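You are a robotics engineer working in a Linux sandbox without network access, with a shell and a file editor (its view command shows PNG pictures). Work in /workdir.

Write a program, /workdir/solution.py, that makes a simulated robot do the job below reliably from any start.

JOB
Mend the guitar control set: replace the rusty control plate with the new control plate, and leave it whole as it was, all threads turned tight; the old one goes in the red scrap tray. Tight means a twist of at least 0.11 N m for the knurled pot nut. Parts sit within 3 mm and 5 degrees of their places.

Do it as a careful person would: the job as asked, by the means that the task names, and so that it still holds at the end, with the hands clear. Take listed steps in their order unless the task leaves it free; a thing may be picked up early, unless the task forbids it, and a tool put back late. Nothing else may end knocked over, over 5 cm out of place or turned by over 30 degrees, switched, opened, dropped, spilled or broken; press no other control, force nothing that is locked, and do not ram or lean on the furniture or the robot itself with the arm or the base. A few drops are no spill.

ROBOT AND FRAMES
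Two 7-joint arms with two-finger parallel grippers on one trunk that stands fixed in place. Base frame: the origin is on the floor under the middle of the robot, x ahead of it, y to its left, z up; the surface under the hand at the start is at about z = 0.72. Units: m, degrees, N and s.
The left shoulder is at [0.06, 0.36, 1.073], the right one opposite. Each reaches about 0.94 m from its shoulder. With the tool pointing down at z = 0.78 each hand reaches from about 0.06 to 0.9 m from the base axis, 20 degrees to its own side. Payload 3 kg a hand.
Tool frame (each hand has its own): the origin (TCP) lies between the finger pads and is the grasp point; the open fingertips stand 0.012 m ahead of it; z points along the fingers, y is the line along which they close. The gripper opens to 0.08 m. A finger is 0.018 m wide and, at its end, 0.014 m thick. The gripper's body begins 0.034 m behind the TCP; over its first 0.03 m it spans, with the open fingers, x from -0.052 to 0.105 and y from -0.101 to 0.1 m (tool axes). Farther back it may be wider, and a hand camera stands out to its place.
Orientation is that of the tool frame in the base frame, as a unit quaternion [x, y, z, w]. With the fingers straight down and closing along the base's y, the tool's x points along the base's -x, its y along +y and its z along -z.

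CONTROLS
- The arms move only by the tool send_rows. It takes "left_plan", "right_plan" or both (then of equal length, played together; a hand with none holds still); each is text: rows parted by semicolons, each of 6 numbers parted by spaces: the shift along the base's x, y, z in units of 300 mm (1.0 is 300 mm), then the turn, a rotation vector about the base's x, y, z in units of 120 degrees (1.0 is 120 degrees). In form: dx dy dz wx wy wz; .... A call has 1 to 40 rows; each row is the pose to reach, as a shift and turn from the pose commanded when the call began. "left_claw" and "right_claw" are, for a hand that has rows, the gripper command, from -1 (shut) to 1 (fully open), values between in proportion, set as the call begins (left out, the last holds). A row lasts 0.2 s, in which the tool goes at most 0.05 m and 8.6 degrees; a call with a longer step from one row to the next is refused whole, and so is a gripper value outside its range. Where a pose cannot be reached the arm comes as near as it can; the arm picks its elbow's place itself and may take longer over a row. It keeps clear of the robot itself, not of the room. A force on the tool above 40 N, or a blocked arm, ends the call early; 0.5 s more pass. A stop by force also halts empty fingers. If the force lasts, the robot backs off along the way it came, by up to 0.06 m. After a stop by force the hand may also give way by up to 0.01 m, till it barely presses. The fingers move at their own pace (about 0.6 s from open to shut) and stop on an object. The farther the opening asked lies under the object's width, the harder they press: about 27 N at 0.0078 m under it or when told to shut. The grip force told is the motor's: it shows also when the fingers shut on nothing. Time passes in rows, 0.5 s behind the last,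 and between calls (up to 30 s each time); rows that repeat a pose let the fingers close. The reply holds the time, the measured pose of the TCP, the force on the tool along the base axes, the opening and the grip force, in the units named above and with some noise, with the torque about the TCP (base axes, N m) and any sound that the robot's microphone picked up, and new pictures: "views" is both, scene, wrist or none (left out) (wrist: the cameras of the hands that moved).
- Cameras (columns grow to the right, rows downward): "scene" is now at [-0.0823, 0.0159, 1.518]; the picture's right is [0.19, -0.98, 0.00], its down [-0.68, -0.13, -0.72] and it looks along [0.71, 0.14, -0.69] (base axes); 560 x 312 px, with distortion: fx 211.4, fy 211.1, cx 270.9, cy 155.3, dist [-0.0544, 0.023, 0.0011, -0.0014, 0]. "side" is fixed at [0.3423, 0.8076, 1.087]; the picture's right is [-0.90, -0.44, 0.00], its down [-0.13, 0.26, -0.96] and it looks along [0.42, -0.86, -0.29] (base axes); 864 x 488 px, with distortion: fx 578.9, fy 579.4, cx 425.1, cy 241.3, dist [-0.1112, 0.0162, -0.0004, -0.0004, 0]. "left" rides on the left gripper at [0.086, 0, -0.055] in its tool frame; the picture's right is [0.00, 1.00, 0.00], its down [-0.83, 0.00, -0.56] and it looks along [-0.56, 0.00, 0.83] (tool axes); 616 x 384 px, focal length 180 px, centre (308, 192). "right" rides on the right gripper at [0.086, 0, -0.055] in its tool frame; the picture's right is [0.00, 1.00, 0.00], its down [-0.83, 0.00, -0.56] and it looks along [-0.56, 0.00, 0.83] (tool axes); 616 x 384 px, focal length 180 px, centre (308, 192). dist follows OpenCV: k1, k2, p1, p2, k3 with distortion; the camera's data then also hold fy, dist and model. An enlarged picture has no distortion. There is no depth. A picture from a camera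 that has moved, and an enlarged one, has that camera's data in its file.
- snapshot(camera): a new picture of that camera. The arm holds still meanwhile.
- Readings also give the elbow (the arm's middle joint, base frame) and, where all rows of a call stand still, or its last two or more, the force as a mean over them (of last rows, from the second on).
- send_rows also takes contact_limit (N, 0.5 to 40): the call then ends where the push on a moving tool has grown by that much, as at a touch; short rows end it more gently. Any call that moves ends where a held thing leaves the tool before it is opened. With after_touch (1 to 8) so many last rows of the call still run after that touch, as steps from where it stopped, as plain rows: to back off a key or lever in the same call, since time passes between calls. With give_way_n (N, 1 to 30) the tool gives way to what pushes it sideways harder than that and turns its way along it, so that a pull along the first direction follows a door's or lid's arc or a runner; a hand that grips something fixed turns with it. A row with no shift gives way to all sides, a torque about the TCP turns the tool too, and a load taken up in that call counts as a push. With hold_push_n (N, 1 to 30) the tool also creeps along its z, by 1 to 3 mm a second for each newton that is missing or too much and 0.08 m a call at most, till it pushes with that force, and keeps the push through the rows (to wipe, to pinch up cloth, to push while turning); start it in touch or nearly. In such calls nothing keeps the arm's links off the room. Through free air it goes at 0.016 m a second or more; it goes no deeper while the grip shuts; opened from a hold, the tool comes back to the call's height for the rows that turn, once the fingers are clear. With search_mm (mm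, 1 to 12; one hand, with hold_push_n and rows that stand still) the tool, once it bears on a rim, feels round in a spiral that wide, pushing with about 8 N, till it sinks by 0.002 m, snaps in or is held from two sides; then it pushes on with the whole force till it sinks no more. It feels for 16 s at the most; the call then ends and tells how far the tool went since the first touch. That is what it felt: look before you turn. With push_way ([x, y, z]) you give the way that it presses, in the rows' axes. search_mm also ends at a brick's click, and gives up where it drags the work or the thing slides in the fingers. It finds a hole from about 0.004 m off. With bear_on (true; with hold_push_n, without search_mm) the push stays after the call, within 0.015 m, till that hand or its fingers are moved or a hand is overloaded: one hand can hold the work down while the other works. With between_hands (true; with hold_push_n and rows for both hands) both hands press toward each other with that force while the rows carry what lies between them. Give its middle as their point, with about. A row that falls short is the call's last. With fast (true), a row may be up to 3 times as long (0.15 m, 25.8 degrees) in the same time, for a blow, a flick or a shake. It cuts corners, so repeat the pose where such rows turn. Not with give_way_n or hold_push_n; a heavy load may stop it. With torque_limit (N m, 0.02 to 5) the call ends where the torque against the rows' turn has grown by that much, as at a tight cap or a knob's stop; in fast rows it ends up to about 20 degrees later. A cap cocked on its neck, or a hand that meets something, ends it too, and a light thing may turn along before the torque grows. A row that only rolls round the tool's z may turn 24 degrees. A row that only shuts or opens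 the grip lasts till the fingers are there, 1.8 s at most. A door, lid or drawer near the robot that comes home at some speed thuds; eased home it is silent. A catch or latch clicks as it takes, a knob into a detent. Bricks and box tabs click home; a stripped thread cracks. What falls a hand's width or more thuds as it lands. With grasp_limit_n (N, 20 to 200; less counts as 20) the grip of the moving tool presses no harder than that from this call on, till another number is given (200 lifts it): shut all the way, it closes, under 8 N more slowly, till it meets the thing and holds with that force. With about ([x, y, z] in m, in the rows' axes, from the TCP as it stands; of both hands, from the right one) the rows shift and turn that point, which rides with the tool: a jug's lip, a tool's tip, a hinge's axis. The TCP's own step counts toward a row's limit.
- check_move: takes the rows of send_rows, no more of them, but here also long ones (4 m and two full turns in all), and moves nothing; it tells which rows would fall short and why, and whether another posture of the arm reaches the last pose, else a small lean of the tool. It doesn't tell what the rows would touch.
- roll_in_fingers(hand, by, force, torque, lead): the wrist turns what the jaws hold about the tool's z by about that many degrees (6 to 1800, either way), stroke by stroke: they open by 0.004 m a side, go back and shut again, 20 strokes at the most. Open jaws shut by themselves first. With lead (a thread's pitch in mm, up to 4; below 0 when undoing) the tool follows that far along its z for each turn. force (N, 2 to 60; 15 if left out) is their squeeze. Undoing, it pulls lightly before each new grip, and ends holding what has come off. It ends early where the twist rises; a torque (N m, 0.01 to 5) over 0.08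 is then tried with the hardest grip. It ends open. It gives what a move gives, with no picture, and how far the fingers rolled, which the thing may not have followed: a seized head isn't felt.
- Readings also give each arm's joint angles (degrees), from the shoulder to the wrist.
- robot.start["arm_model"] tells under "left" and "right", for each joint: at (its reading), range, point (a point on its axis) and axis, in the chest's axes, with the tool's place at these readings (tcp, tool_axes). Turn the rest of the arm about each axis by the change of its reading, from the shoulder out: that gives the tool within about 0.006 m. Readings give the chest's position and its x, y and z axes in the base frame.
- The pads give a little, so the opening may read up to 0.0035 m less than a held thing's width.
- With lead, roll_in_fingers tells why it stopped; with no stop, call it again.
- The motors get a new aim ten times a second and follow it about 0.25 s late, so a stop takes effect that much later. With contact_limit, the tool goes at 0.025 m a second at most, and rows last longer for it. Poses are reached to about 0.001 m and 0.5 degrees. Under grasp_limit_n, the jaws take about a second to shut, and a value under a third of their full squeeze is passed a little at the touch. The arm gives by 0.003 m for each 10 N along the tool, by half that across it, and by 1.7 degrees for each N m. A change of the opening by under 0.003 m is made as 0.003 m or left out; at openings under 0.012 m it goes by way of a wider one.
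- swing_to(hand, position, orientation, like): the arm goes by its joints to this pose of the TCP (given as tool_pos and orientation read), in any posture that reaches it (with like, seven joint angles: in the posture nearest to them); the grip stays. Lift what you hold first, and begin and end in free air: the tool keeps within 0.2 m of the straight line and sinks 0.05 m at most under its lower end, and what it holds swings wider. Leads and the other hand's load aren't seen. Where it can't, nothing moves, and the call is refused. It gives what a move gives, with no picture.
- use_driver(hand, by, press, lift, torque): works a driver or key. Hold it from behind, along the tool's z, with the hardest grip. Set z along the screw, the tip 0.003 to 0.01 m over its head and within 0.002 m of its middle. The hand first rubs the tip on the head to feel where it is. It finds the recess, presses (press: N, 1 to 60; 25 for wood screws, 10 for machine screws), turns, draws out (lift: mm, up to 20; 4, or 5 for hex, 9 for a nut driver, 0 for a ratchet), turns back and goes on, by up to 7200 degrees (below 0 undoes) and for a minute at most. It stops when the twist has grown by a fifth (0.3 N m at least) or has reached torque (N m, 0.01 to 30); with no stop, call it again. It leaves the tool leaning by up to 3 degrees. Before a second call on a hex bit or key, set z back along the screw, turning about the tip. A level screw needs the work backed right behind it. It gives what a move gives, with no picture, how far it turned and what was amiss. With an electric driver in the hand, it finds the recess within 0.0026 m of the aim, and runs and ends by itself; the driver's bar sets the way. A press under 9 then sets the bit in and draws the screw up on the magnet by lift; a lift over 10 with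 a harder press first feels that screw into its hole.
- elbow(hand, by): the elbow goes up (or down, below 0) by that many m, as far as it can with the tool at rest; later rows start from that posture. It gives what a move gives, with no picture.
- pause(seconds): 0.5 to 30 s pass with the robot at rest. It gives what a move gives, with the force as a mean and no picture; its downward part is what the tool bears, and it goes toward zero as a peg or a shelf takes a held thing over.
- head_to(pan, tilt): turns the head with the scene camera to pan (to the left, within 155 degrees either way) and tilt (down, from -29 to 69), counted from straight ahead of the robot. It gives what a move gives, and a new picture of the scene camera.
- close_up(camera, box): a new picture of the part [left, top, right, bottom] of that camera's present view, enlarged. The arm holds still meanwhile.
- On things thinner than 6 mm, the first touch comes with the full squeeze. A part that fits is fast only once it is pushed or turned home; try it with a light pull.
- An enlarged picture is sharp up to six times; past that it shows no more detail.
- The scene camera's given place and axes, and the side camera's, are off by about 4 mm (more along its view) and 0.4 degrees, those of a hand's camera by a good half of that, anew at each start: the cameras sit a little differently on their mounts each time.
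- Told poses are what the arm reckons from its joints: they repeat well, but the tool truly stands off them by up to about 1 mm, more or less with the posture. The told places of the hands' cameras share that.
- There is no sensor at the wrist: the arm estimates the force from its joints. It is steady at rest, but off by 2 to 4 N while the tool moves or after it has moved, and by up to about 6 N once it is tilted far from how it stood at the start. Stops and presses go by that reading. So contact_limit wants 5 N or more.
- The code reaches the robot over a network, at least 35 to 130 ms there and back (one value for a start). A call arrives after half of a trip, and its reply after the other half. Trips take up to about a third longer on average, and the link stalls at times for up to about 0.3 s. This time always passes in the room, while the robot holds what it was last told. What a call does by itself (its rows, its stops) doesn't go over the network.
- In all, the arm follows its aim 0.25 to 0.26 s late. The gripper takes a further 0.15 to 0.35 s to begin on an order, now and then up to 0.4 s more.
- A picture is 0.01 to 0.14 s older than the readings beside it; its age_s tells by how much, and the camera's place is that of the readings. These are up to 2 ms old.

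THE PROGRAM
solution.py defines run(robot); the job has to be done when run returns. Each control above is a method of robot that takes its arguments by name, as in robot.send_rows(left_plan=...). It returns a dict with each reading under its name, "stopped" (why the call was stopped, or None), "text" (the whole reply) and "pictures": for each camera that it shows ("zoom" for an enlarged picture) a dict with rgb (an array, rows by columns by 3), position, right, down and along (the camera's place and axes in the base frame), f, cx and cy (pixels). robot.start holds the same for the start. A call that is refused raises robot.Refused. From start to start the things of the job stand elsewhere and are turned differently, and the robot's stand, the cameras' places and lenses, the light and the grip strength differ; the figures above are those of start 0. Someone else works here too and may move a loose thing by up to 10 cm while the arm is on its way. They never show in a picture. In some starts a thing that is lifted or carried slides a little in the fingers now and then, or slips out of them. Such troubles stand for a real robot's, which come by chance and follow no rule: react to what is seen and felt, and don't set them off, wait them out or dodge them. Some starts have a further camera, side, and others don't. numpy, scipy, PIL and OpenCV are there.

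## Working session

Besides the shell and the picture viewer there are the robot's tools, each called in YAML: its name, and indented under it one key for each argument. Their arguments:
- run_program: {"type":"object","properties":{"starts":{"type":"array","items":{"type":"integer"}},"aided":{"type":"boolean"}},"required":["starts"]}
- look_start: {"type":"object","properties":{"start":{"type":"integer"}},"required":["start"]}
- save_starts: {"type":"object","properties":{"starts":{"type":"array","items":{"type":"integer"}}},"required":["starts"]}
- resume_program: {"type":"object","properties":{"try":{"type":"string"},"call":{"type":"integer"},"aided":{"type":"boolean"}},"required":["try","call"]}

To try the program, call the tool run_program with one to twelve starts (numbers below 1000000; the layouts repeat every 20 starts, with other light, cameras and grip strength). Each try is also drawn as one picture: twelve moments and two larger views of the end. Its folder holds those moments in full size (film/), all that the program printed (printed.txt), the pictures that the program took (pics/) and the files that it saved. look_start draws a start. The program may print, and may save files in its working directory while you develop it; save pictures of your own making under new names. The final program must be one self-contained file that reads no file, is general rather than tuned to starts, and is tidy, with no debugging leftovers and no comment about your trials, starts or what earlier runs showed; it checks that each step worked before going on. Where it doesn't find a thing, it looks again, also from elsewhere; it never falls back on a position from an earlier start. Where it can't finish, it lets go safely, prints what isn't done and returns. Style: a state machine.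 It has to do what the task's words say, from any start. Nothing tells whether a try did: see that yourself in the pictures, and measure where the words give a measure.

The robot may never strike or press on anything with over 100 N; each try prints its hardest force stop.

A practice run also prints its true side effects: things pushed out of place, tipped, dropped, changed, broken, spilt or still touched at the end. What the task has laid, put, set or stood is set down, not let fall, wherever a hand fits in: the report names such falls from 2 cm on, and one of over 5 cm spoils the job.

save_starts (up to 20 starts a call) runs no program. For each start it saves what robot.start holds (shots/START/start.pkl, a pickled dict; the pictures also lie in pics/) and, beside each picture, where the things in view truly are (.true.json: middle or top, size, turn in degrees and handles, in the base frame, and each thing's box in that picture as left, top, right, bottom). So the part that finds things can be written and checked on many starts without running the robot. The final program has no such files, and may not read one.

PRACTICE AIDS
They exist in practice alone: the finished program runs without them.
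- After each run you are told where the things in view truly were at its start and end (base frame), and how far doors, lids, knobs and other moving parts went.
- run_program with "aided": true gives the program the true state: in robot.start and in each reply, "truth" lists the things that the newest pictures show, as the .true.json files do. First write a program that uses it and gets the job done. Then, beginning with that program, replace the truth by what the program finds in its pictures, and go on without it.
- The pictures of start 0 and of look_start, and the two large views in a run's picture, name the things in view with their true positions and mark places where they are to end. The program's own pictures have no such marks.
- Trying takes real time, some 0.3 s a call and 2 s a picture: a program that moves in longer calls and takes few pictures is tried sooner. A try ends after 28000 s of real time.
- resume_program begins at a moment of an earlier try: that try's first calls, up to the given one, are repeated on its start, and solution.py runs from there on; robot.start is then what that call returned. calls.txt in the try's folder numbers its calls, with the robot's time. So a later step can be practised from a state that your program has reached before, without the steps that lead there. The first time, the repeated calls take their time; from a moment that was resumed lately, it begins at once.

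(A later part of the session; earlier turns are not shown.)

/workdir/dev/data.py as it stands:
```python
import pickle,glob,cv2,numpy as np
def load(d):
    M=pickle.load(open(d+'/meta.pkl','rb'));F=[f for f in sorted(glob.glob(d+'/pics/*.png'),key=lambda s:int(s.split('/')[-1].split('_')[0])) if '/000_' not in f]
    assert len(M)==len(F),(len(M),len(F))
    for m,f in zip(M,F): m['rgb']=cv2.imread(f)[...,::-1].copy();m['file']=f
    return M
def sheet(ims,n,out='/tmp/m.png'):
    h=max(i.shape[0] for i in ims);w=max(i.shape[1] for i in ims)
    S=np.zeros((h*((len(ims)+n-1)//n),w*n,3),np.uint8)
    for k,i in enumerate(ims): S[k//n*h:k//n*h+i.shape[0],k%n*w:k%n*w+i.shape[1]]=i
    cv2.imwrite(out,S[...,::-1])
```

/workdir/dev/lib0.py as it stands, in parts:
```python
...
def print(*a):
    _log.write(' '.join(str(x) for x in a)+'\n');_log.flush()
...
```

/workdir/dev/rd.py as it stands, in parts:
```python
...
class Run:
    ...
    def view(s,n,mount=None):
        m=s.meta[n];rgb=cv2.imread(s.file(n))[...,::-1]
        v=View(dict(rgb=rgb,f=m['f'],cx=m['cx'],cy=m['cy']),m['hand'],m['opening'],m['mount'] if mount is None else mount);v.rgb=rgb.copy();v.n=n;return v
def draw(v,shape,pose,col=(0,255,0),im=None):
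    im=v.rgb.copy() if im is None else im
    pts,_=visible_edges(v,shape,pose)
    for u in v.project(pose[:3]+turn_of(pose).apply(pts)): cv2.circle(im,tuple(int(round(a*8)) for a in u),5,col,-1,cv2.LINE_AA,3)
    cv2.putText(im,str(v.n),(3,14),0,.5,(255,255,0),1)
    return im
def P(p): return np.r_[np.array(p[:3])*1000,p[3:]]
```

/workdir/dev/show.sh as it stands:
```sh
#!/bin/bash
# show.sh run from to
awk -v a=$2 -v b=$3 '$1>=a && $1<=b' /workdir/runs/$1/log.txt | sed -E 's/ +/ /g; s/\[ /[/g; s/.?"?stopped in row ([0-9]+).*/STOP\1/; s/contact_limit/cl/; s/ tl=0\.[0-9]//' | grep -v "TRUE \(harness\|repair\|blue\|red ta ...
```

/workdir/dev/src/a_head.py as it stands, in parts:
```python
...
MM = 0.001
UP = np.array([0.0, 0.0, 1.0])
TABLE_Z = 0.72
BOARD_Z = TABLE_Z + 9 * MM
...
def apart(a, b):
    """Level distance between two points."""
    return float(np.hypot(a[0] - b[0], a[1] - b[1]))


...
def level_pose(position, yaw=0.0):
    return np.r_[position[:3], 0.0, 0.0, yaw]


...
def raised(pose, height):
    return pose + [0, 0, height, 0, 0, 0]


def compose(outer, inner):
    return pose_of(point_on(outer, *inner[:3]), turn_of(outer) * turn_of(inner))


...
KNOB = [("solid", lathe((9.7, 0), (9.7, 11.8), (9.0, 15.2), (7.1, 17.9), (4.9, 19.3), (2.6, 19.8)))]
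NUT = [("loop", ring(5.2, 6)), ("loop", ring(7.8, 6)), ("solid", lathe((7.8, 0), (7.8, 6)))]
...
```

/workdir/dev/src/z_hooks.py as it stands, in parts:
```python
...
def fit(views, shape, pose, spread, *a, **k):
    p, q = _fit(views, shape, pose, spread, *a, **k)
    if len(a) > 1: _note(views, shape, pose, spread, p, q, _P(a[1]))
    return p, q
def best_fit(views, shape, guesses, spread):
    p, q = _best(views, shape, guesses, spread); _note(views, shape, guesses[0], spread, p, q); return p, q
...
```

```bash
cd /workdir/dev; ./show.sh 036_start130 474 572 160 | grep -v "TRUE \(new\|rusty\|scrap\|red\|knurled pot\)"
```

```text
 474 815.8 l 5 [0. 0. 55.8 -0. 0. 0. ] -> [685.4 15.7 875.6] h=-0.3 w=24.8 g=0.0 F=[-1.0, 0.8, -1.5] Mz=0.14 
 475 819.7 l 16 [-265.4 434.3 124.4 -0.1 0. 0.3] o=80 -> [419.2 450.5 1000.4] h=0.2 w=79.9 g=0.0 F=[-1.1, -0.5, -0.4] Mz=0.09 
 476 820.9 r 1 [0. 0. 0. 0. 0. 0.] o=28 -> [420. -449.9 1000.2] h=-0.2 w=28.4 g=0.1 F=[0.0, 0.7, 1.3] Mz=0.14 
 477 824.5 r 15 [143.4 427.5 -174.2 -0. 0. -0.1] -> [563.1 -22.2 826. ] h=-0.1 w=28.4 g=0.0 F=[0.0, -1.2, 2.0] Mz=0.09 
 478 827.2 r 4 [0.3 -0.2 -42. -0. 0. -0.2] {'cl': 12} -> [563.5 -22.5 783.7] h=-0.6 w=28.4 g=0.0 F=[0.5, 0.0, 3.1] Mz=0.2 
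 479 827.2 fit KNOB [479] q=0.92 [563.3 -22.4 720. 0. 0. -85.7] d [-0.1 -0. 0. 0. 0. 1.1] 
 480 830.2 r 11 [-0.2 0.1 -42.7 -0. -0. 1.3] {'cl': 9} -> [563.5 -22.5 741.4] h=0.9 w=28.4 g=0.1 F=[-0.5, 0.7, 3.4] Mz=0.28 
 481 833.2 r 15 [0. 0. -15. 0. 0. 0.] {'cl': 5} -> [564. -22.6 732.6] h=0.9 w=28.4 g=0.2 F=[0.0, -0.1, 2.7] Mz=0.2 STOP12
 482 834.0 r 1 [0. 0. 1.4 0. 0. 0. ] -> [563.8 -22.7 733.7] h=0.8 w=28.4 g=0.0 F=[-0.2, -0.2, 1.6] Mz=0.17 
 483 835.2 r 3 [-0.5 0.3 0. -0. -0. -0.1] -> [562.9 -21.7 733.6] h=0.9 w=28.4 g=0.0 F=[1.1, -0.6, 0.8] Mz=0.17 
 484 836.5 r 3 [0.4 -0.7 0.1 -0. -0. -0.2] -> [563.7 -22.7 733.7] h=0.3 w=28.4 g=0.0 F=[-0.8, 0.1, 0.7] Mz=0.13 
 485 836.5 fit KNOB [485] q=0.70 [563.4 -22.9 720. 0. 0. -86. ] d [0.2 -0.4 0. 0. 0. -0.4] 
 486 837.9 r 1 [0. 0. 0. 0. 0. 0.] o=0 {'grasp_limit_n': 200} -> [563.8 -22.7 733.6] h=0.3 w=19.1 g=25.1 F=[-0.7, 0.3, 0.7] Mz=0.13 
 487 840.3 r 9 [0. 0. 35. 0. 0. 0.] {'cl': 20} -> [563.5 -23.3 769. ] h=0.3 w=18.4 g=24.6 F=[0.1, 0.3, -0.2] Mz=0.04 
 487 840.3 == fit_knob outer knob
 488 841.9 r 5 [0. 0. 57. -0. 0. -0.] -> [563.3 -22.8 826.1] h=0.3 w=18.4 g=24.8 F=[0.0, 0.0, -1.1] Mz=0.12 
 489 843.9 r 7 [123.2 -15.4 2.5 -0. -0. -0.7] -> [687. -38.5 828.1] h=-0.1 w=18.4 g=25.0 F=[-1.0, 0.6, 1.3] Mz=0.04 
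 490 843.9 TRUE knurled control knob [0.686, -0.038, 0.815] -90.0 0
 490 843.9 fit HOLDER [490] q=0.85 [686.1 19.7 729. 0. 0. -89.9] d [-0.4 0.1 0. 0. 0. 0.4] 
 491 845.4 r 3 [-0.5 0.4 0. -0. 0.1 0.2] -> [686.5 -37.4 828.3] h=-0.1 w=18.4 g=25.1 F=[0.1, 0.7, 1.1] Mz=0.03 
 492 846.7 r 3 [0. -0.7 -0.2 -0. 0.1 0.2] -> [686.7 -38.5 828.4] h=-0.1 w=18.4 g=24.8 F=[-0.5, 1.3, 1.5] Mz=0.03 
 493 848.3 r 5 [-0.2 0.4 -14.8 0.1 -0.5 0.2] {'cl': 9} -> [686. -38.3 813.5] h=0.3 w=18.4 g=25.2 F=[0.5, 1.0, 2.1] Mz=0.25 
 494 852.1 r 28 [0. 0. -28. 0. 0. 0.] {'cl': 10} -> [686.2 -37.9 803.8] h=0.3 w=18.4 g=24.8 F=[0.3, 0.4, 3.0] Mz=0.22 STOP16
 495 869.3 r 1 [0. 0. 0. 0. 0. 0.] {'hold_push_n': 8, 'search_mm': 1} -> [686.5 -38.1 803.4] h=1.0 w=18.4 g=25.4 F=[-1.0, 1.2, 8.1] Mz=0.09 ['the right tool wen
 495 869.3 !! SETBACK fit_knob the outer knob does not go onto its shaft
 495 869.3 == recover outer knob
 496 870.1 r 1 [0. 0. 0. 0. 0. 0.] -> [686.6 -38.2 803.4] h=1.0 w=18.4 g=24.9 F=[-1.2, 0.9, 7.8] Mz=0.1 
 497 871.9 r 6 [0. 0. 22.6 0. 0. 0. ] {'cl': 20} -> [685.7 -38.5 822. ] h=0.5 w=18.4 g=25.4 F=[-0.4, 0.3, -0.6] Mz=0.02 
 498 872.8 r 1 [0. 0. 4. 0. 0. 0.] -> [685.6 -38.8 826.4] h=0.5 w=18.4 g=25.0 F=[-1.1, 0.9, -0.6] Mz=0.07 
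 498 872.8 == fit_knob outer knob
 499 874.0 r 3 [0.9 0.7 2.2 -0.3 0.2 -0.4] {'cl': 12} -> [686.8 -37.7 828.6] h=0.0 w=18.4 g=25.2 F=[-1.3, 0.8, -0.8] Mz=-0.01 
 500 874.0 TRUE knurled control knob [0.686, -0.038, 0.815] -89.0 0
 500 874.0 fit HOLDER [500] q=0.86 [686.3 20. 729. 0. 0. -89.8] d [0.2 0.2 0. 0. 0. 0.1] 
 501 876.1 r 6 [0. -0.2 -15. 0.2 0.2 0.2] {'cl': 9} -> [686.7 -37.8 813.3] h=-0.0 w=18.4 g=24.8 F=[-0.5, 0.3, 3.0] Mz=0.18 
 502 879.9 r 28 [0. 0. -28. 0. 0. 0.] {'cl': 10} -> [686.7 -38. 803.7] h=-0.0 w=18.4 g=24.7 F=[-0.5, 0.1, 3.1] Mz=0.08 STOP16
 503 897.1 r 1 [0. 0. 0. 0. 0. 0.] {'hold_push_n': 8, 'search_mm': 1} -> [687.1 -38.1 803.3] h=0.6 w=18.4 g=24.7 F=[-4.4, -0.8, 10.6] Mz=0.17 ['the right tool w
 503 897.1 !! SETBACK fit_knob the outer knob does not go onto its shaft
 503 897.1 == recover outer knob
 504 898.0 r 1 [0. 0. 0. 0. 0. 0.] -> [687.2 -37.9 803.3] h=0.6 w=18.4 g=25.1 F=[-4.4, -1.0, 11.0] Mz=0.16 
 505 899.8 r 6 [0. 0. 22.7 0. 0. 0. ] {'cl': 20} -> [686.3 -38.2 821.4] h=0.1 w=18.4 g=24.4 F=[-0.9, 0.2, -1.5] Mz=0.08 
 506 900.6 r 1 [0. 0. 4.6 0. 0. 0. ] -> [686.3 -38.8 825.6] h=0.1 w=18.4 g=24.8 F=[-0.2, 0.6, 0.1] Mz=0.09 
 506 900.6 == find holder
 507 902.2 r 5 [-0. 58.8 23.4 0.1 -0.1 0.1] -> [686.3 20.1 849.1] h=0.1 w=18.4 g=25.0 F=[-0.1, -0.5, 0.6] Mz=0.04 
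 508 902.2 TRUE knurled control knob [0.686, 0.02, 0.836] -89.0 0
 509 905.8 r 14 [-0. -0.1 -0.1 0.2 0. 90.1] -> [686.5 20.4 849.2] h=90.0 w=18.4 g=25.2 F=[-0.5, 0.3, 0.1] Mz=0.08 
 510 905.8 TRUE knurled control knob [0.686, 0.02, 0.837] 1.0 0
 510 905.8 fit HOLDER [508, 510] q=0.81 [686.5 19.8 729. 0. 0. -90. ] d [0.3 -0.2 0. 0. 0. -0.1] 
 510 905.8 == park outer knob
 510 905.8 - free_spot outer knob
 511 909.8 r 14 [-130. -0.7 39.8 0.1 -0.3 -90. ] -> [556.4 19.2 889. ] h=0.7 w=18.4 g=24.9 F=[0.1, 0.1, 1.6] Mz=0.2 
 512 909.8 TRUE knurled control knob [0.556, 0.019, 0.876] -88.0 0
 513 911.8 r 6 [6.5 -41.3 -63. -0. 0.1 -0.7] -> [562.5 -21.6 826.2] h=-0.2 w=18.4 g=25.6 F=[-0.6, -0.3, 1.2] Mz=0.26 
 514 914.9 r 5 [0.4 -0.5 -52.6 -0. -0. 0.3] {'cl': 12} -> [563.2 -22.4 773.4] h=-0.2 w=18.4 g=25.1 F=[0.4, 0.3, 3.0] Mz=0.11 
 515 916.7 r 6 [0. 0. -26. 0. 0. 0.] {'cl': 9} -> [563.1 -22.3 747.2] h=-0.2 w=18.4 g=25.1 F=[-0.4, -0.6, 1.9] Mz=0.11 
 516 919.1 r 32 [0. 0. -32. 0. 0. 0.] {'cl': 5} -> [562.9 -22.3 742.8] h=-0.2 w=18.4 g=24.9 F=[-0.3, 0.2, 2.2] Mz=0.11 STOP9
 517 920.3 r 1 [0. 0. 0. 0. 0. 0.] o=28 -> [562.9 -22.3 742.8] h=-0.2 w=28.4 g=0.1 F=[-0.2, 0.3, 2.7] Mz=0.11 
 518 921.9 r 5 [0. 0. 40. 0. 0. 0.] -> [563.3 -22.8 782.3] h=-0.2 w=28.4 g=0.1 F=[-1.5, -0.5, 0.1] Mz=0.17 
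 519 921.9 TRUE knurled control knob [0.563, -0.022, 0.73] -89.0 0
 519 921.9 fit KNOB [519] q=0.54 [557.1 -22. 729. 0. 0. -86.9] d [-5.4 0.5 0. 0. 0. -0.3] 
 519 921.9 == pick_up outer knob
 520 923.5 r 1 [0. 0. 0. 0. 0. 0.] o=28 -> [563.3 -22.6 782.2] h=-0.2 w=28.4 g=0.0 F=[-1.5, -0.6, 0.0] Mz=0.17 
 521 925.0 r 3 [-6.2 0.6 10.8 -0.1 -0. 0.3] {'cl': 12} -> [556.9 -22.1 792.9] h=0.3 w=28.4 g=0.0 F=[0.1, 0.5, -0.2] Mz=0.13 
 522 925.0 fit KNOB [522] q=0.55 [557.5 -21.7 729. 0. 0. -86.8] d [0.4 0.3 0. 0. 0. 0.1] 
 523 926.4 r 3 [0.6 0.4 0. -0.1 -0. -0.2] -> [557.8 -22. 793.4] h=0.3 w=28.4 g=0.1 F=[0.3, 0.2, 0.7] Mz=0.08 
 524 927.6 r 3 [-0.3 0.3 -0.5 -0.1 -0. -0.2] -> [557.8 -21.9 793.5] h=-0.2 w=28.4 g=0.1 F=[0.1, 0.2, 0.7] Mz=0.06 
 525 930.6 r 11 [-0.3 0.2 -43.5 -0.1 -0. 0.4] {'cl': 9} -> [557.2 -21. 749. ] h=0.3 w=28.4 g=0.1 F=[0.3, 0.4, 2.2] Mz=0.22 
 526 934.2 r 15 [0. 0. -15. 0. 0. 0.] {'cl': 5} -> [557.3 -21.1 734.7] h=0.3 w=28.4 g=0.0 F=[0.0, 0.7, 2.9] Mz=0.26 
 527 935.4 r 3 [0. 0. 8.3 0. 0. 0. ] -> [557.3 -21.4 742.4] h=0.3 w=28.4 g=0.1 F=[-0.4, -0.3, 0.6] Mz=0.11 
 528 935.4 fit KNOB [528] q=0.43 [553.4 -21.5 729. 0. 0. -84.8] d [-4.1 0.2 0. 0. 0. 2. ] 
 529 936.6 r 1 [0. 0. 0. 0. 0. 0.] o=0 {'grasp_limit_n': 200} -> [557.3 -21.3 742.3] h=0.3 w=18.5 g=25.0 F=[-0.2, -0.4, 0.5] Mz=0.1 
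 530 939.0 r 9 [0. 0. 35. 0. 0. 0.] {'cl': 20} -> [556.8 -20.9 777.6] h=0.3 w=18.5 g=24.6 F=[0.3, 0.6, -0.7] Mz=0.09 
 530 939.0 == fit_knob outer knob
 531 940.6 r 5 [0. 0. 48.4 -0. 0. -0. ] -> [557.5 -21.2 826. ] h=0.3 w=18.5 g=24.9 F=[0.1, 0.2, 0.2] Mz=0.16 
 532 942.9 r 8 [128.9 -16.7 2.3 0.5 0. -0.3] -> [686.2 -37.9 828.7] h=-0.2 w=18.5 g=24.5 F=[-1.2, -0.5, 0.4] Mz=0.17 
 533 942.9 TRUE knurled control knob [0.692, -0.038, 0.817] -89.0 1
 533 942.9 fit HOLDER [533] q=0.82 [686.6 20. 729. 0. 0. -89.7] d [0. 0.3 0. 0. 0. 0.3] 
 534 944.4 r 3 [0.5 0.2 0. -0. 0.3 0.6] -> [686.2 -37.9 828.7] h=0.3 w=18.5 g=24.9 F=[-1.0, 0.3, 0.9] Mz=0.11 
 535 945.6 r 3 [0.5 0.2 0. 0. -0.2 -0. ] -> [687.3 -38. 828.6] h=0.3 w=18.5 g=24.8 F=[-0.7, -0.2, 1.1] Mz=0.1 
 536 947.4 r 6 [-0.6 0.3 -15.3 0. -0.2 -0. ] {'cl': 9} -> [687. -37.1 815.4] h=0.3 w=18.5 g=25.5 F=[-0.9, -1.6, 8.0] Mz=0.21 
 537 950.2 r 28 [0. 0. -28. 0. 0. 0.] {'cl': 10} -> [690.3 -36. 811.1] h=0.3 tl=1.1 w=18.5 g=24.7 F=[0.6, 0.5, 2.0] Mz=0.12 STOP11
 538 954.3 r 1 [0. 0. 0. 0. 0. 0.] {'hold_push_n': 8, 'search_mm': 2} -> [697.2 -35.9 795.8] h=0.2 tl=1.3 w=17.8 g=25.1 F=[0.2, 0.2, 2.7] Mz=0.12 ['the right to
 539 955.5 r 1 [0. 0. 0. 0. 0. 0.] o=28 -> [697.2 -35.9 795.7] h=0.2 tl=1.3 w=27.7 g=0.1 F=[0.3, 0.3, 2.2] Mz=0.12 
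 539 955.5 == press_knob outer knob
 540 957.0 r 4 [0. 0. 28.6 -0. 0. 0. ] -> [697.7 -34.8 824.2] h=0.2 tl=1.3 w=27.7 g=0.0 F=[-1.2, 0.2, 0.8] Mz=0.02 
 541 958.2 r 1 [0. 0. 0. 0. 0. 0.] o=0 -> [697.7 -34.8 824.2] h=0.2 tl=1.3 w=0.0 g=19.4 F=[-1.0, 0.2, 0.6] Mz=0.01 
 542 959.4 r 3 [-10.8 -3.2 3.1 -0.3 1.3 0.1] -> [686.8 -38.7 827.7] h=0.2 w=0.0 g=19.9 F=[2.5, 0.7, 1.6] Mz=0.05 
 543 959.4 TRUE knurled control knob [0.74, -0.029, 0.738] -88.0 89
 543 959.4 fit HOLDER [543] q=0.82 [686.5 20.3 729. 0. 0. -89.9] d [-0.1 0.2 0. 0. 0. -0.3] 
 544 960.9 r 3 [-0.3 1. 0. -0.2 -0.1 -0.2] -> [686.6 -37.7 827.3] h=0.2 w=0.0 g=20.1 F=[1.5, -0.1, 2.2] Mz=0.09 
 545 962.3 r 4 [-0.1 -0. -9. 0.3 0. -0.2] {'cl': 9} -> [686.6 -37.9 818.2] h=0.2 w=0.0 g=19.8 F=[0.5, 0.8, 3.7] Mz=0.15 
 546 967.7 r 24 [0. 0. -24. 0. 0. 0.] {'cl': 26} -> [687.1 -37.6 806.1] h=0.2 w=0.0 g=20.0 F=[-7.2, -3.5, 24.2] Mz=0.15 
 547 969.1 r 4 [0. 0. 21.2 0. -0. 0. ] -> [686.3 -37.6 815. ] h=0.2 w=0.0 g=19.8 F=[0.8, 1.6, 1.2] Mz=0.07 
 547 969.1 !! SETBACK press_knob the right hand fell short of its aim
 547 969.1 == recover outer knob
 548 970.0 r 1 [0. 0. 0. 0. 0. 0.] -> [686.4 -37.6 815.1] h=0.2 w=0.0 g=19.6 F=[0.8, 1.7, 1.2] Mz=0.06 
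 549 971.2 r 3 [0. 0. 10.9 0. 0. 0. ] -> [686.5 -37.5 825.9] h=0.2 w=0.0 g=19.5 F=[0.8, 0.3, 0.1] Mz=0.1 
 549 971.2 == press_knob outer knob
 550 972.0 r 1 [0. 0. 0. 0. 0. 0.] o=0 -> [686.5 -37.4 826. ] h=0.2 w=0.0 g=20.0 F=[0.7, 0.1, 0.2] Mz=0.1 
 551 972.0 fit HOLDER [551] q=0.81 [686.5 20.1 729. 0. 0. -89.9] d [0.1 -0.2 0. 0. 0. 0. ] 
 552 973.5 r 3 [0.1 -0.5 0. -0.2 -0.1 -0.1] -> [686.7 -38.2 826. ] h=-0.3 w=0.0 g=20.0 F=[0.1, 0.6, 0.0] Mz=0.08 
 553 975.0 r 4 [-0.1 0.3 -7.7 0.3 0. 0.5] {'cl': 9} -> [686.4 -37.9 819.2] h=0.2 w=0.0 g=19.6 F=[0.3, -0.2, 2.7] Mz=0.18 
 554 980.4 r 24 [0. 0. -24. 0. 0. 0.] {'cl': 26} -> [687.2 -38. 805.9] h=0.2 w=0.0 g=19.3 F=[-6.7, -3.2, 22.9] Mz=0.18 
 555 981.8 r 4 [0. 0. 21.4 0. -0. 0. ] -> [686.1 -37.9 816.3] h=0.2 w=0.0 g=19.7 F=[-0.2, 0.2, 0.5] Mz=0.17 
 555 981.8 !! SETBACK press_knob the right hand fell short of its aim
 555 981.8 == recover outer knob
 556 982.6 r 1 [0. 0. 0. 0. 0. 0.] -> [686.2 -37.9 816.4] h=0.2 w=0.0 g=19.5 F=[0.0, 0.3, 0.5] Mz=0.17 
 557 983.6 r 2 [0. 0. 9.6 0. 0. 0. ] -> [686.1 -37.8 825.3] h=0.2 w=0.0 g=19.7 F=[-0.2, -0.6, -1.0] Mz=0.09 
 557 983.6 == find holder
 558 985.1 r 4 [0.4 57.9 23.7 -0.2 -0.1 -0.1] -> [686.4 19.4 849.7] h=0.2 w=0.0 g=19.0 F=[-0.7, 0.6, 1.5] Mz=0.11 
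 560 988.6 r 14 [0.1 0.7 -0.7 -0.5 0.3 89.9] -> [686.8 20.4 848.6] h=90.2 w=0.0 g=19.5 F=[-1.1, -0.6, 1.4] Mz=0.17 
 561 988.6 fit HOLDER [559, 561] q=0.77 [687. 20.1 729. 0. 0. -89.9] d [0.4 0. 0. 0. 0. -0. ] 
 561 988.6 == pull_knob outer knob
 562 992.4 r 14 [-129.8 -0.5 40.4 0.4 0.1 -90.1] -> [557.1 20.2 889.6] h=0.0 w=0.0 g=19.7 F=[1.2, 0.2, 0.2] Mz=0.08 
 564 993.8 r 1 [0. 0. 0. 0. 0. 0.] o=28 -> [557.1 20.2 889.6] h=0.0 w=28.1 g=0.0 F=[1.0, 0.1, 0.0] Mz=0.07 
 565 995.6 r 6 [129.9 -58.1 -60.6 -0.3 -0.2 0.1] -> [686.9 -38.2 828.6] h=0.1 w=28.1 g=0.1 F=[0.1, -0.3, 1.7] Mz=0.04 
 566 995.6 fit HOLDER [566] q=0.85 [686.6 20.3 729. 0. 0. -89.7] d [-0.4 0.2 0. 0. 0. 0.2] 
 567 997.1 r 3 [0. 0.5 0. -0.1 0.1 0.2] -> [686.7 -37.3 828.3] h=0.1 w=28.1 g=0.1 F=[-0.5, -0.8, 1.5] Mz=0.04 
 568 998.3 r 3 [0.2 -0.4 0.3 -0.1 0.1 0.2] -> [686.8 -37.5 828.4] h=0.6 w=28.1 g=0.1 F=[-0.4, 0.0, 1.4] Mz=0.09 
 569 1000.7 r 9 [0.1 -0.2 -34.4 0.3 0.2 -0.3] {'cl': 9} -> [687.5 -37.9 794.9] h=0.1 w=28.1 g=0.0 F=[-0.2, 0.5, 2.7] Mz=0.17 
 570 1001.9 r 1 [0. 0. 0. 0. 0. 0.] o=0 {'grasp_limit_n': 200} -> [687.6 -37.9 794.1] h=0.1 w=5.8 g=25.1 F=[-0.1, 0.3, 2.3] Mz=0.22 
 570 1001.9 !! SETBACK pull_knob the outer knob is not in the fingers
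 570 1001.9 == recover outer knob
 571 1002.8 r 1 [0. 0. 0. 0. 0. 0.] -> [687.6 -37.9 794.1] h=0.1 w=5.8 g=24.6 F=[-0.4, 0.4, 2.5] Mz=0.24 
 572 1003.8 r 1 [0. 0. 0. 0. 0. 0.] o=16 -> [686.8 -38.1 793.9] h=0.1 w=15.8 g=0.1 F=[0.1, 0.3, 1.7] Mz=0.2 
```

```bash
cd /workdir/dev; cat rd.py; ./show.sh 036_start131 180 200 170 | grep -v "TRUE \(new\|rusty\|scrap\|red\)"; ./show.sh 036_start135 60 72 170 | grep -v "TRUE \(new\|rusty\|scrap\|red\)"
```

```text
import pickle,glob,json,os,sys
exec(open('/workdir/dev/src/a_head.py').read()+open('/workdir/dev/src/b_vision.py').read())
from data import sheet
np.set_printoptions(precision=2,suppress=True,linewidth=200)
def rundir(r): return f'/workdir/runs/{r}'
class Run:
    def __init__(s,r):
        s.d=rundir(r);D=pickle.load(open(s.d+'/meta.pkl','rb'));s.meta={m['n']:m for m in D['meta'] if 'hand' in m};s.files=dict(zip([m['n'] for m in D['meta']],[f for f in sorted(glob.glob(s.d+'/pics/*.png'),key=lambda f:int(f.split('/')[-1].split('_')[0])) if '/000_' not in f]));s.fits=D['fits'];s.snap=D['snap']
    def file(s,n): return s.files[n]
    def view(s,n,mount=None):
        m=s.meta[n];rgb=cv2.imread(s.file(n))[...,::-1]
        v=View(dict(rgb=rgb,f=m['f'],cx=m['cx'],cy=m['cy']),m['hand'],m['opening'],m['mount'] if mount is None else mount);v.rgb=rgb.copy();v.n=n;return v
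def draw(v,shape,pose,col=(0,255,0),im=None):
    im=v.rgb.copy() if im is None else im
    pts,_=visible_edges(v,shape,pose)
    for u in v.project(pose[:3]+turn_of(pose).apply(pts)): cv2.circle(im,tuple(int(round(a*8)) for a in u),5,col,-1,cv2.LINE_AA,3)
    cv2.putText(im,str(v.n),(3,14),0,.5,(255,255,0),1)
    return im
def P(p): return np.r_[np.array(p[:3])*1000,p[3:]]
 180 305.0 r 12 [0. 0. 0.6 0. 0. 270. ] -> [634.7 -34.2 787.4] h=218.5 w=14.2 g=34.1 F=[0.6, -0.2, -0.7] Mz=-0.03 
 181 305.8 r 1 [0. 0. 2. 0. 0. 0.] -> [634.2 -34.2 789.2] h=218.5 w=14.2 g=33.8 F=[0.5, 0.5, -0.5] Mz=-0.14 
 182 307.5 r 6 [0. 0. 21. 0. 0. 0.] {'cl': 20} -> [634.2 -34.4 809.8] h=218.5 w=14.2 g=33.7 F=[1.1, 0.8, -1.1] Mz=-0.21 
 182 307.5 == park middle nut
 182 307.5 - free_spot middle nut
 183 308.7 r 3 [0. 0. 16.2 0. -0. 0. ] -> [634.7 -34.1 826.5] h=218.5 w=14.2 g=33.8 F=[0.7, -0.1, 0.1] Mz=-0.09 
 184 313.9 r 23 [-112.7 31.4 -0.4 -0. 0. -164.3] -> [521.7 -2.7 826.1] h=54.4 w=14.2 g=33.7 F=[0.1, 1.1, -0.2] Mz=-0.13 
 185 316.2 r 9 [-37.3 10.5 -0.1 -0.4 -0.3 -55. ] -> [484.7 8. 825.6] h=-0.5 w=14.2 g=34.3 F=[0.4, 0.0, 0.4] Mz=-0.09 
 186 319.4 r 5 [-0.3 -0.2 -55.4 0.3 -0.2 -0.1] {'cl': 12} -> [484.4 7.4 770.3] h=-0.9 w=14.2 g=34.0 F=[1.4, -0.2, -0.4] Mz=-0.17 
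 187 321.1 r 6 [0. 0. -26. 0. 0. 0.] {'cl': 9} -> [484.2 7.9 744.3] h=-1.0 w=14.2 g=34.2 F=[1.2, 0.4, -0.7] Mz=0.11 
 188 323.3 r 32 [0. 0. -32. 0. 0. 0.] {'cl': 5} -> [484.3 7.1 738.5] h=-1.0 w=0.0 g=25.5 F=[1.2, 0.4, 0.8] Mz=0.18 [STOP8
 188 323.3 !! SETBACK park the middle nut met nothing to rest on
 188 323.3 == recover middle nut
 189 324.1 r 1 [0. 0. 0. 0. 0. 0.] -> [484.4 7.1 738.5] h=-1.0 w=0.0 g=26.0 F=[1.1, 0.3, 0.7] Mz=0.17 
 190 325.2 r 1 [0. 0. 0. 0. 0. 0.] o=10 -> [484.4 7. 738.5] h=-1.0 w=10.0 g=0.1 F=[1.2, 0.3, 0.4] Mz=0.17 
 191 329.4 r 18 [0. 0. 87.5 0. 0. 0. ] -> [484.4 7.8 826.4] h=-1.0 w=10.0 g=0.1 F=[0.9, 0.7, -0.5] Mz=0.04 
 191 329.4 == find middle nut
 191 329.4 - search middle nut 
 192 330.9 r 5 [-40. 0.1 77.6 -0.2 0.7 0.5] -> [444.4 7.3 903.6] h=-0.5 w=10.0 g=0.1 F=[0.5, 0.1, 0.3] Mz=-0.25 
 193 330.9 TRUE knurled pot nut [0.484, 0.008, 0.723] 66.0 0
 193 330.9 cand [193] ['0.60 [478.6 7.3 729. 0. ]', '0.23 [527.6 150.8 729. 0. ]', '0.22 [528.3 22.7 729. 0. ]']
 194 332.5 r 4 [34.2 -0. -54.6 -0. -0.1 -0.1] -> [478.6 7.6 848.7] h=-0.5 w=10.0 g=0.1 F=[0.8, -0.3, 0.2] Mz=-0.07 
 196 336.0 r 14 [0. -0.3 0.3 0.1 -0.1 89.9] -> [478.8 7.2 849. ] h=89.4 w=10.0 g=0.1 F=[0.7, 1.0, -0.7] Mz=0.01 
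 197 336.0 fit NUT [195, 197] q=0.94 [483.4 7.7 720. 0. 0. 0.1] d [4.8 0.4 -9. 0. 0. 0.1] 
 197 336.0 == pick_up rusty plate
 198 337.7 r 1 [0. 0. 0. 0. 0. 0.] o=43 -> [478.8 7.2 849.1] h=89.4 w=43.0 g=0.0 F=[0.7, 1.0, -0.7] Mz=0.01 
 199 339.7 r 7 [155.6 -41.6 -21.5 -0.2 -0.1 0.1] -> [634.1 -34.1 827.7] h=89.4 w=43.0 g=0.0 F=[0.8, 0.9, -0.2] Mz=-0.05 
 200 339.7 fit HOLDER [200] q=0.81 [634.4 -30.2 729. 0. 0. -90.5] d [-0.1 0.2 0. 0. 0. 0. ] 
 60 101.5 r 3 [-0.5 0.3 0. -0.2 0.2 -0. ] -> [584.8 -13.3 774.9] h=-0.0 w=18.7 g=43.1 F=[0.1, 1.2, 0.5] Mz=0.03 
 61 102.7 r 3 [0. -0.8 0.3 0.2 -0.3 0.1] -> [584.8 -14.6 774.9] h=0.0 w=18.7 g=42.9 F=[2.4, 1.3, -0.6] Mz=-0.03 
 62 104.5 r 6 [0. 0. -26. 0. 0. 0.] {'cl': 9} -> [584.6 -14.7 749.2] h=0.1 w=18.7 g=42.8 F=[-1.3, 2.9, -1.2] Mz=0.17 
 63 107.2 r 32 [0. 0. -32. 0. 0. 0.] {'cl': 5} -> [584.7 -14.7 740.9] h=0.1 w=18.7 g=42.5 F=[-0.6, 1.7, -0.9] Mz=-0.03 STOP10
 64 108.3 r 1 [0. 0. 0. 0. 0. 0.] o=29 -> [584.8 -14.7 740.9] h=0.1 w=28.6 g=0.1 F=[-0.6, 1.8, -0.6] Mz=-0.03 
 65 109.9 r 5 [0. 0. 40. -0. -0. -0.] -> [584.2 -14.5 780.4] h=0.0 w=28.6 g=0.0 F=[-0.2, 2.2, 0.0] Mz=0.01 
 66 109.9 TRUE knurled control knob [0.585, -0.015, 0.73] -90.0 0
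 66 109.9 fit KNOB [66] q=0.42 [578.8 -14.1 729. 0. 0. -88.3] d [-5.9 0.6 0. 0. 0. 1.6] 
 66 109.9 !! SETBACK park the middle knob is not where it was
 66 109.9 == recover middle knob
 67 110.8 r 1 [0. 0. 0. 0. 0. 0.] -> [584.2 -14.5 780.3] h=0.0 w=28.6 g=0.1 F=[-0.3, 2.1, -0.1] Mz=0.01 
 68 113.4 r 10 [0. 0. 45.7 0. 0. 0. ] -> [584.9 -15. 826.1] h=0.1 w=28.6 g=0.0 F=[0.7, 0.9, 1.8] Mz=-0.06 
 68 113.4 == find middle knob
 68 113.4 - search middle knob 
 69 115.0 r 5 [-40.3 0.2 77.9 -0.1 -0. -0. ] -> [544.2 -14.8 903.9] h=0.1 w=28.6 g=0.0 F=[-1.7, 2.7, 0.6] Mz=0.02 
 70 115.0 cand [70] ['0.93 [578.6 -14.7 729. 0. ]', '0.19 [620.6 127.8 729. 0. ]', '0.18 [620.6 13.8 729. 0. ]']
 71 116.5 r 4 [34.4 0.1 -54.9 -0.1 -0. -0. ] -> [579. -14.7 849.1] h=-0.0 w=28.6 g=0.0 F=[1.1, 2.0, 1.2] Mz=0.22 
```

```bash
cd /workdir/dev; ./show.sh 036_start125 0 42 200 | grep  "fit\|cand\|==\|SETB\|TRUE rusty\| - "; grep -h "40 N\|force above\|by force" ../runs/036_start1{25,28,31}/log.txt | sed -E 's/ +/ /g' | cut -c1-260
```

```text
 0 0.0 == survey 
 1 0.0 TRUE rusty control plate [0.585, 0.02, 0.771] -90.0 0
 2 0.0 cand [1, 2] ['0.76 [585. 17.5 729. 90. ]', '0.53 [582.5 52.5 729. -90. ]', '0.50 [582.5 -17.5 729. 90. ]']
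 4 7.7 - calibrate
 6 11.4 fit HOLDER [6] q=0.46 [584.7 19.2 729. 0. 0. 89.6] d [-0.3 1.7 0. 0. 0. -0.4] 
 16 25.2 fit HOLDER [8, 10, 12, 14, 16] q=0.35 [583.9 19.5 729. 0. 0. 89.3] d [-0.8 0.3 0. 0. 0. -0.3] [0.8 0.1 1.3 -0.3 -0.8 -0. ]
 16 25.2 fit HOLDER [8, 10, 12, 14, 16] q=0.42 [583.9 19.4 729. 0. 0. 89.4] d [0. -0.1 0. 0. 0. 0.1] [0.7 0. 1.3 -0.3 -0.9 -0. ]
 16 25.2 fit HOLDER [8, 10, 12, 14, 16] q=0.42 [584. 19.4 729. 0. 0. 89.5] d [0.1 0. 0. 0. 0. 0.1] [0.3 0.1 1.1 -0.3 -0.7 -0. ]
 16 25.2 !! SETBACK survey the left camera's views of the holder disagree
 16 25.2 == recover 
 17 26.6 == survey 
 22 35.9 cand [21, 22] ['0.84 [580. 20. 729. -90.]', '0.58 [580. 55. 729. -90.]', '0.54 [580. -15. 729. -90.]']
 24 42.6 - calibrate
 26 46.2 fit HOLDER [26] q=0.42 [585.2 21.9 729. 0. 0. -91.1] d [5.2 1.9 0. 0. 0. -1.1] 
 36 60.0 fit HOLDER [28, 30, 32, 34, 36] q=0.93 [584.9 19.7 729. 0. 0. -90. ] d [-0.3 -2.2 0. 0. 0. 1.1] [3.2 -1.6 -4.6 0. 0. 0.1]
 36 60.0 fit HOLDER [28, 30, 32, 34, 36] q=0.94 [584.9 19.7 729. 0. 0. -90. ] d [-0. -0. 0. 0. 0. 0.] [3.1 -1.6 -4.6 0. 0. 0.1]
 36 60.0 fit HOLDER [28, 30, 32, 34, 36] q=0.95 [584.9 19.7 729. 0. 0. -90. ] d [-0. 0. 0. 0. 0. 0.] [3.1 -1.6 -4.6 0. 0. 0.1]
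 36 60.0 == find scrap tray
 36 60.0 - search scrap tray 
 39 68.3 cand [39] ['1.07 [592.4 -180.3 729. 0. ]', '0.63 [627.4 -177.8 729. 0. ]', '0.59 [557.4 -177.8 729. 0. ]']
 218 374.2 r 32 [ 0. 0. -32. 0. 0. 0.] {'contact_limit': 5} -> [433.6 61.5 732.4] h=-0.9 tl=0.4 w=14.9 g=38.8 F=[1.5, -1.0, -0.6] Mz=0.08 ['stopped in row 14 (right hand): the force on the tool passed its limit at 40 N (the readings are from after the stop); t
 291 498.8 r 15 [ 0. 0. -15. 0. 0. 0.] {'contact_limit': 5} -> [ 463.4 -106.4 732.5] h=-0.8 tl=0.1 w=24.1 g=0.1 F=[1.5, -0.8, -0.8] Mz=0.0 ['stopped in row 11 (right hand): the force on the tool passed its limit at 40 N (the readings are from after the stop); 
 484 810.1 r 24 [ 0. 0. -24. 0. 0. 0.] {'contact_limit': 26} -> [585. -83.2 812. ] h=-0.3 tl=0.5 w=0.0 g=0.0 F=[-0.5, -2.3, 0.7] Mz=-0.17 ['heard: snap', 'stopped in row 15 (right hand): the force on the tool passed its limit at 40 N (the readings are from aft
 127 217.7 r 32 [ 0. 0. -32. 0. 0. 0.] {'contact_limit': 5} -> [ 513.1 -155.2 732.4] h=0.1 tl=0.2 w=14.2 g=34.3 F=[0.0, 1.4, -0.3] Mz=-0.08 ['stopped in row 14 (right hand): the force on the tool passed its limit at 40 N (the readings are from after the stop);
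```

```bash
cd /workdir/dev; cat > g4.py <<'EOF'
from rd import *
import sys
def held_views(r):
    R=Run(r); out=[]
    for f in R.fits:
        if f['held'] and 'plate' not in f['held'][0] and len(f['views'])==1 and f['name']=='HOLDER': out.append((R,f))
    return out
ims=[]
for r in ['036_start130','036_start135']:
    for R,f in held_views(r)[:5]:
        n=f['views'][0]; v=R.view(n); shape=KNOB if 'knob' in f['held'][0] else NUT
        p=compose(v.hand,f['held'][1]); im=draw(v,shape,p); ims.append(im)
        print(r,n,f['held'][0],P(p), [ (t['centre']) for t in R.meta[n]['truth'] if 'knurled' in t['name'] and t['centre'][2]>.8])
cv2.imwrite('/tmp/m.png',np.vstack([np.hstack(ims[i:i+3]) for i in (0,3,6)])[...,::-1])
EOF
python3 g4.py
```

```text
036_start130 283 outer nut [685.49 -38.96 812.9    0.    -0.    53.3 ] [[0.685, -0.039, 0.816]]
036_start130 395 middle nut [685.53  15.68 811.8   -0.46   0.23   0.31] [[0.685, 0.016, 0.815]]
036_start130 490 outer knob [686.66 -38.66 814.5    0.11  -0.01 -86.49] [[0.686, -0.038, 0.815]]
036_start130 500 outer knob [686.49 -37.91 815.     0.21  -0.24 -86.38] [[0.686, -0.038, 0.815]]
036_start130 533 outer knob [686.44 -38.18 815.4    0.37   0.44 -87.37] [[0.692, -0.038, 0.817]]
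036_start135 286 outer nut [734.62 -87.31 812.7    0.    -0.    58.9 ] [[0.735, -0.088, 0.815]]
036_start135 374 middle nut [733.86 -33.94 812.6   -0.44  -0.18  53.8 ] [[0.734, -0.034, 0.816]]
036_start135 461 outer knob [734.43 -88.66 815.4   -0.02  -0.23 -85.5 ] [[0.734, -0.089, 0.825]]
036_start135 487 middle knob [734.53 -34.21 814.9   -0.26  -0.32   4.93] [[0.734, -0.034, 0.825]]
```

View /tmp/m.png

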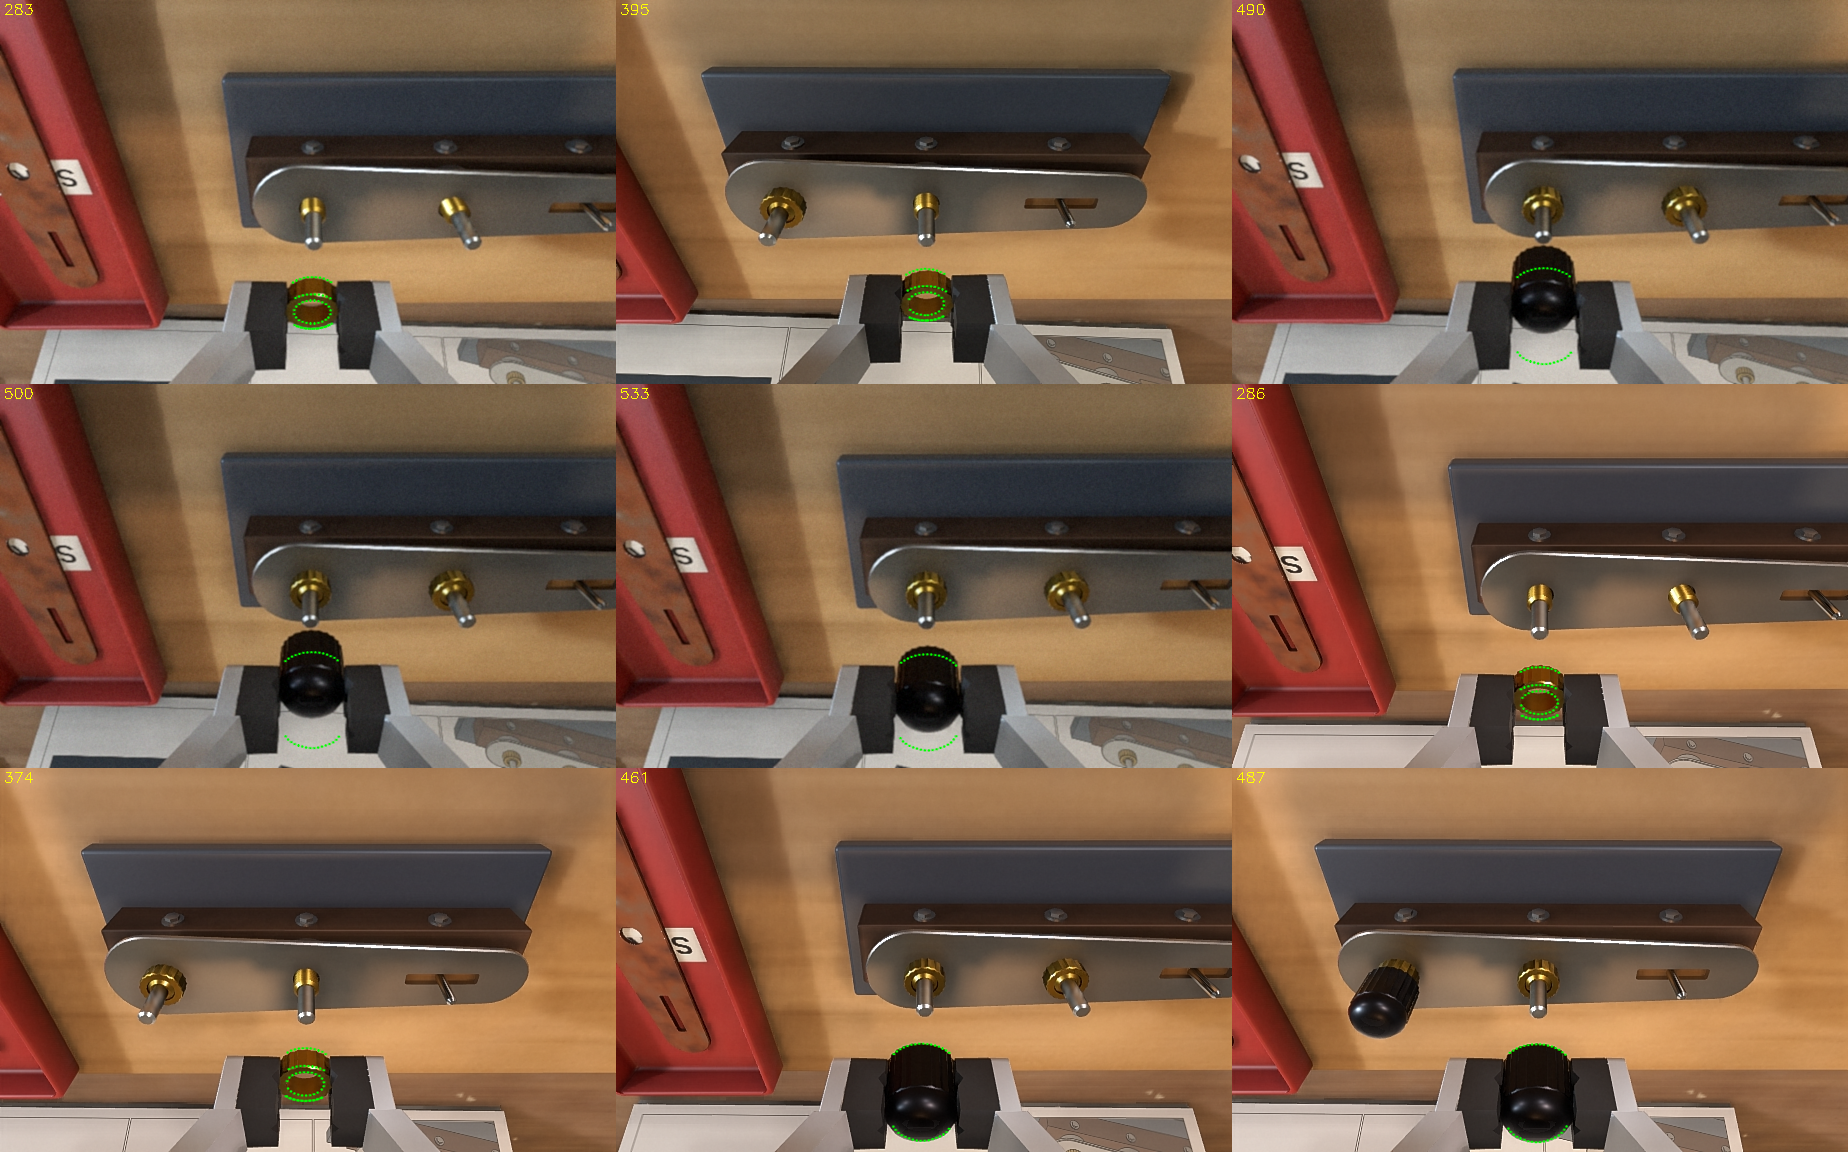

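```bash
cd /workdir/dev; cat > g5.py <<'EOF'
from rd import *
import sys
for d in sorted(glob.glob('/workdir/runs/03[056]*')):
    r=d.split('/')[-1]; R=Run(r); out=[]
    for f in R.fits:
        if f['held'] and 'plate' not in f['held'][0] and len(f['views'])==1 and f['name']=='HOLDER':
            n=f['views'][0]; v=R.view(n); shape=KNOB if 'knob' in f['held'][0] else NUT
            p=compose(v.hand,f['held'][1]); tr=[t['centre'] for t in R.meta[n]['truth'] or [] if 'knurled' in t['name'] and t['centre'][2]>.797]
            q,s=best_fit([v],shape,[raised(p,-k*MM) for k in (0,3,6,9,12)],(.5*MM,.5*MM,3*MM,0,0,0))
            h=.01 if shape is KNOB else .003
            e=(q[:3]+h*UP-tr[0])*1000 if tr else np.zeros(3)
            out.append(f"{'K' if shape is KNOB else 'N'}{s:.2f}/{(q[2]-p[2])*1000:.0f}/{e[2]:.0f}")
    print(r[:3],r[9:],' '.join(out[:12]))
EOF
python3 g5.py
```

```text
030 0 
030 10 
030 13 
030 19 N0.71/0/0 N0.69/-0/-0 K0.85/0/0 K0.91/0/-0
030 2 
030 4 
030 7 
030 9 
035 116 N0.69/-0/0 N0.93/0/-0 N0.83/-6/-0 N0.92/0/0 N0.85/-7/0 N0.94/0/-0 N0.80/0/0 N0.79/0/0 N0.75/-5/0
035 117 N0.84/0/-0 N0.85/-0/-0 K0.91/0/0 K0.77/0/0
035 118 N0.77/-0/-0 N0.82/0/0 K0.91/1/1 K0.91/0/0
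035 119 N0.77/-0/-0 N0.71/0/0 K0.90/1/0 K0.94/0/0
035 120 N0.72/0/0 N0.60/0/-0 K0.94/0/-0 K0.97/-1/-0
035 121 N0.70/-0/-1 N0.69/0/-1 K0.69/0/0 K0.79/1/0
035 122 N0.82/-0/0
035 123 N0.78/0/0 N0.60/1/0 K0.94/0/1 K0.64/-3/6 K0.78/-3/5 K0.69/-3/6 K0.78/-3/6 K0.61/-4/6 K0.67/-4/5
036 124 N0.76/-2/1 N0.93/-0/-1 K0.91/-4/0 K0.94/0/1
036 125 N0.77/0/0 N0.93/0/0 K0.85/1/0 K0.97/0/-0
036 126 N0.64/0/0 N0.59/0/-0 K0.88/0/0 K0.91/1/0
036 127 N0.89/0/-0 N0.83/0/0 K0.79/0/0 K0.83/0/-0
036 128 N0.78/0/-1 N0.64/0/-0 K0.72/0/1 K0.91/0/0
036 129 N0.79/0/-0 N0.74/0/-0 K0.78/0/0 K0.91/0/0
036 130 N0.76/-0/-0 N0.85/0/0 K1.00/-9/1 K1.00/-9/1 K0.49/-3/6
036 131 N0.71/0/0 N0.87/0/-0 K0.93/0/0 K0.89/0/0
036 132 N0.77/-0/-1 N0.65/1/1 K0.94/1/0 K0.97/0/0
036 133 N0.86/-0/-0 N0.88/-0/-0 K0.94/0/0 K0.68/0/0
036 134 N0.76/0/-1 N0.76/-0/0 K0.88/0/0 K0.78/0/-0
036 135 N0.81/-1/-0 N0.78/0/-0 K0.91/0/1 K0.82/0/-0
```

```bash
cd /workdir/dev; cat > g6.py <<'EOF'
from rd import *
res={'KNOB':[],'NUT':[]}
for d in sorted(glob.glob('/workdir/runs/03[056]*')):
    r=d.split('/')[-1]; R=Run(r)
    for f in R.fits:
        if f['state']=='park' and f['name'] in res and len(f['views'])==1:
            n=f['views'][0]; v=R.view(n); shape=globals()[f['name']]
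            key='knob' if shape is KNOB else 'nut'
            tr=[t['centre'] for t in R.meta[n]['truth'] or [] if key in t['name'] and apart(t['centre'],f['start'])<.02]
            if not tr: continue
            z=tr[0][2]-(.01 if shape is KNOB else .003); right=min((TABLE_Z,BOARD_Z),key=lambda a:abs(a-z)); wrong=TABLE_Z+BOARD_Z-right
            qs=[fit([v],shape,level_pose(np.r_[f['start'][:2],zz]),(4*MM,4*MM,0,0,0,15))[1] for zz in (right,wrong)]
            res[f['name']].append(f"{'b' if right==BOARD_Z else 't'}{qs[0]*100:.0f}/{qs[1]*100:.0f}")
for k in res: print(k,' '.join(res[k]))
EOF
python3 g6.py
```

```text
KNOB t86/33 t87/40 t86/38 t81/55 t92/38 t90/37 t83/41 t78/32 t95/33 t85/22 t85/36 t90/32 t97/34 t87/36 t82/33 t98/30 t95/40 t98/41 t100/26 t82/35 t23/38 t98/32 t80/37 t84/37 t85/42 t98/39 t100/45 t100/41 t82/29 t94/32 t95/30 t90/53 t95/30 t92/42 t83/39 t84/41 t95/32 t84/47 t92/31 t96/35 t86/39 t84/43 t94/41 t92/31 t92/44 t95/40 t92/45 t92/39 t87/43 t85/38 t100/35 t87/34 t85/36
NUT t73/16 t75/24 t73/20 t92/25 t84/18 t72/15 t74/14 t76/19 t93/22 t91/20 t89/19 t79/25 t83/15 t75/23 t78/22 t73/20 t69/12 t94/18 t87/19 t80/16 t82/16 t79/19 t81/18 t84/17 t83/18 t87/24 t96/30 t89/16 t89/19 t81/18 t92/22 t92/20 t98/22 t72/18 t69/19 t84/19 t93/20 t89/17 t86/16 t93/26 t92/28 t82/23 t78/20 t77/19 t88/20 t84/25 t86/26 t94/19 t74/18 t72/15 t93/18 t95/12
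```

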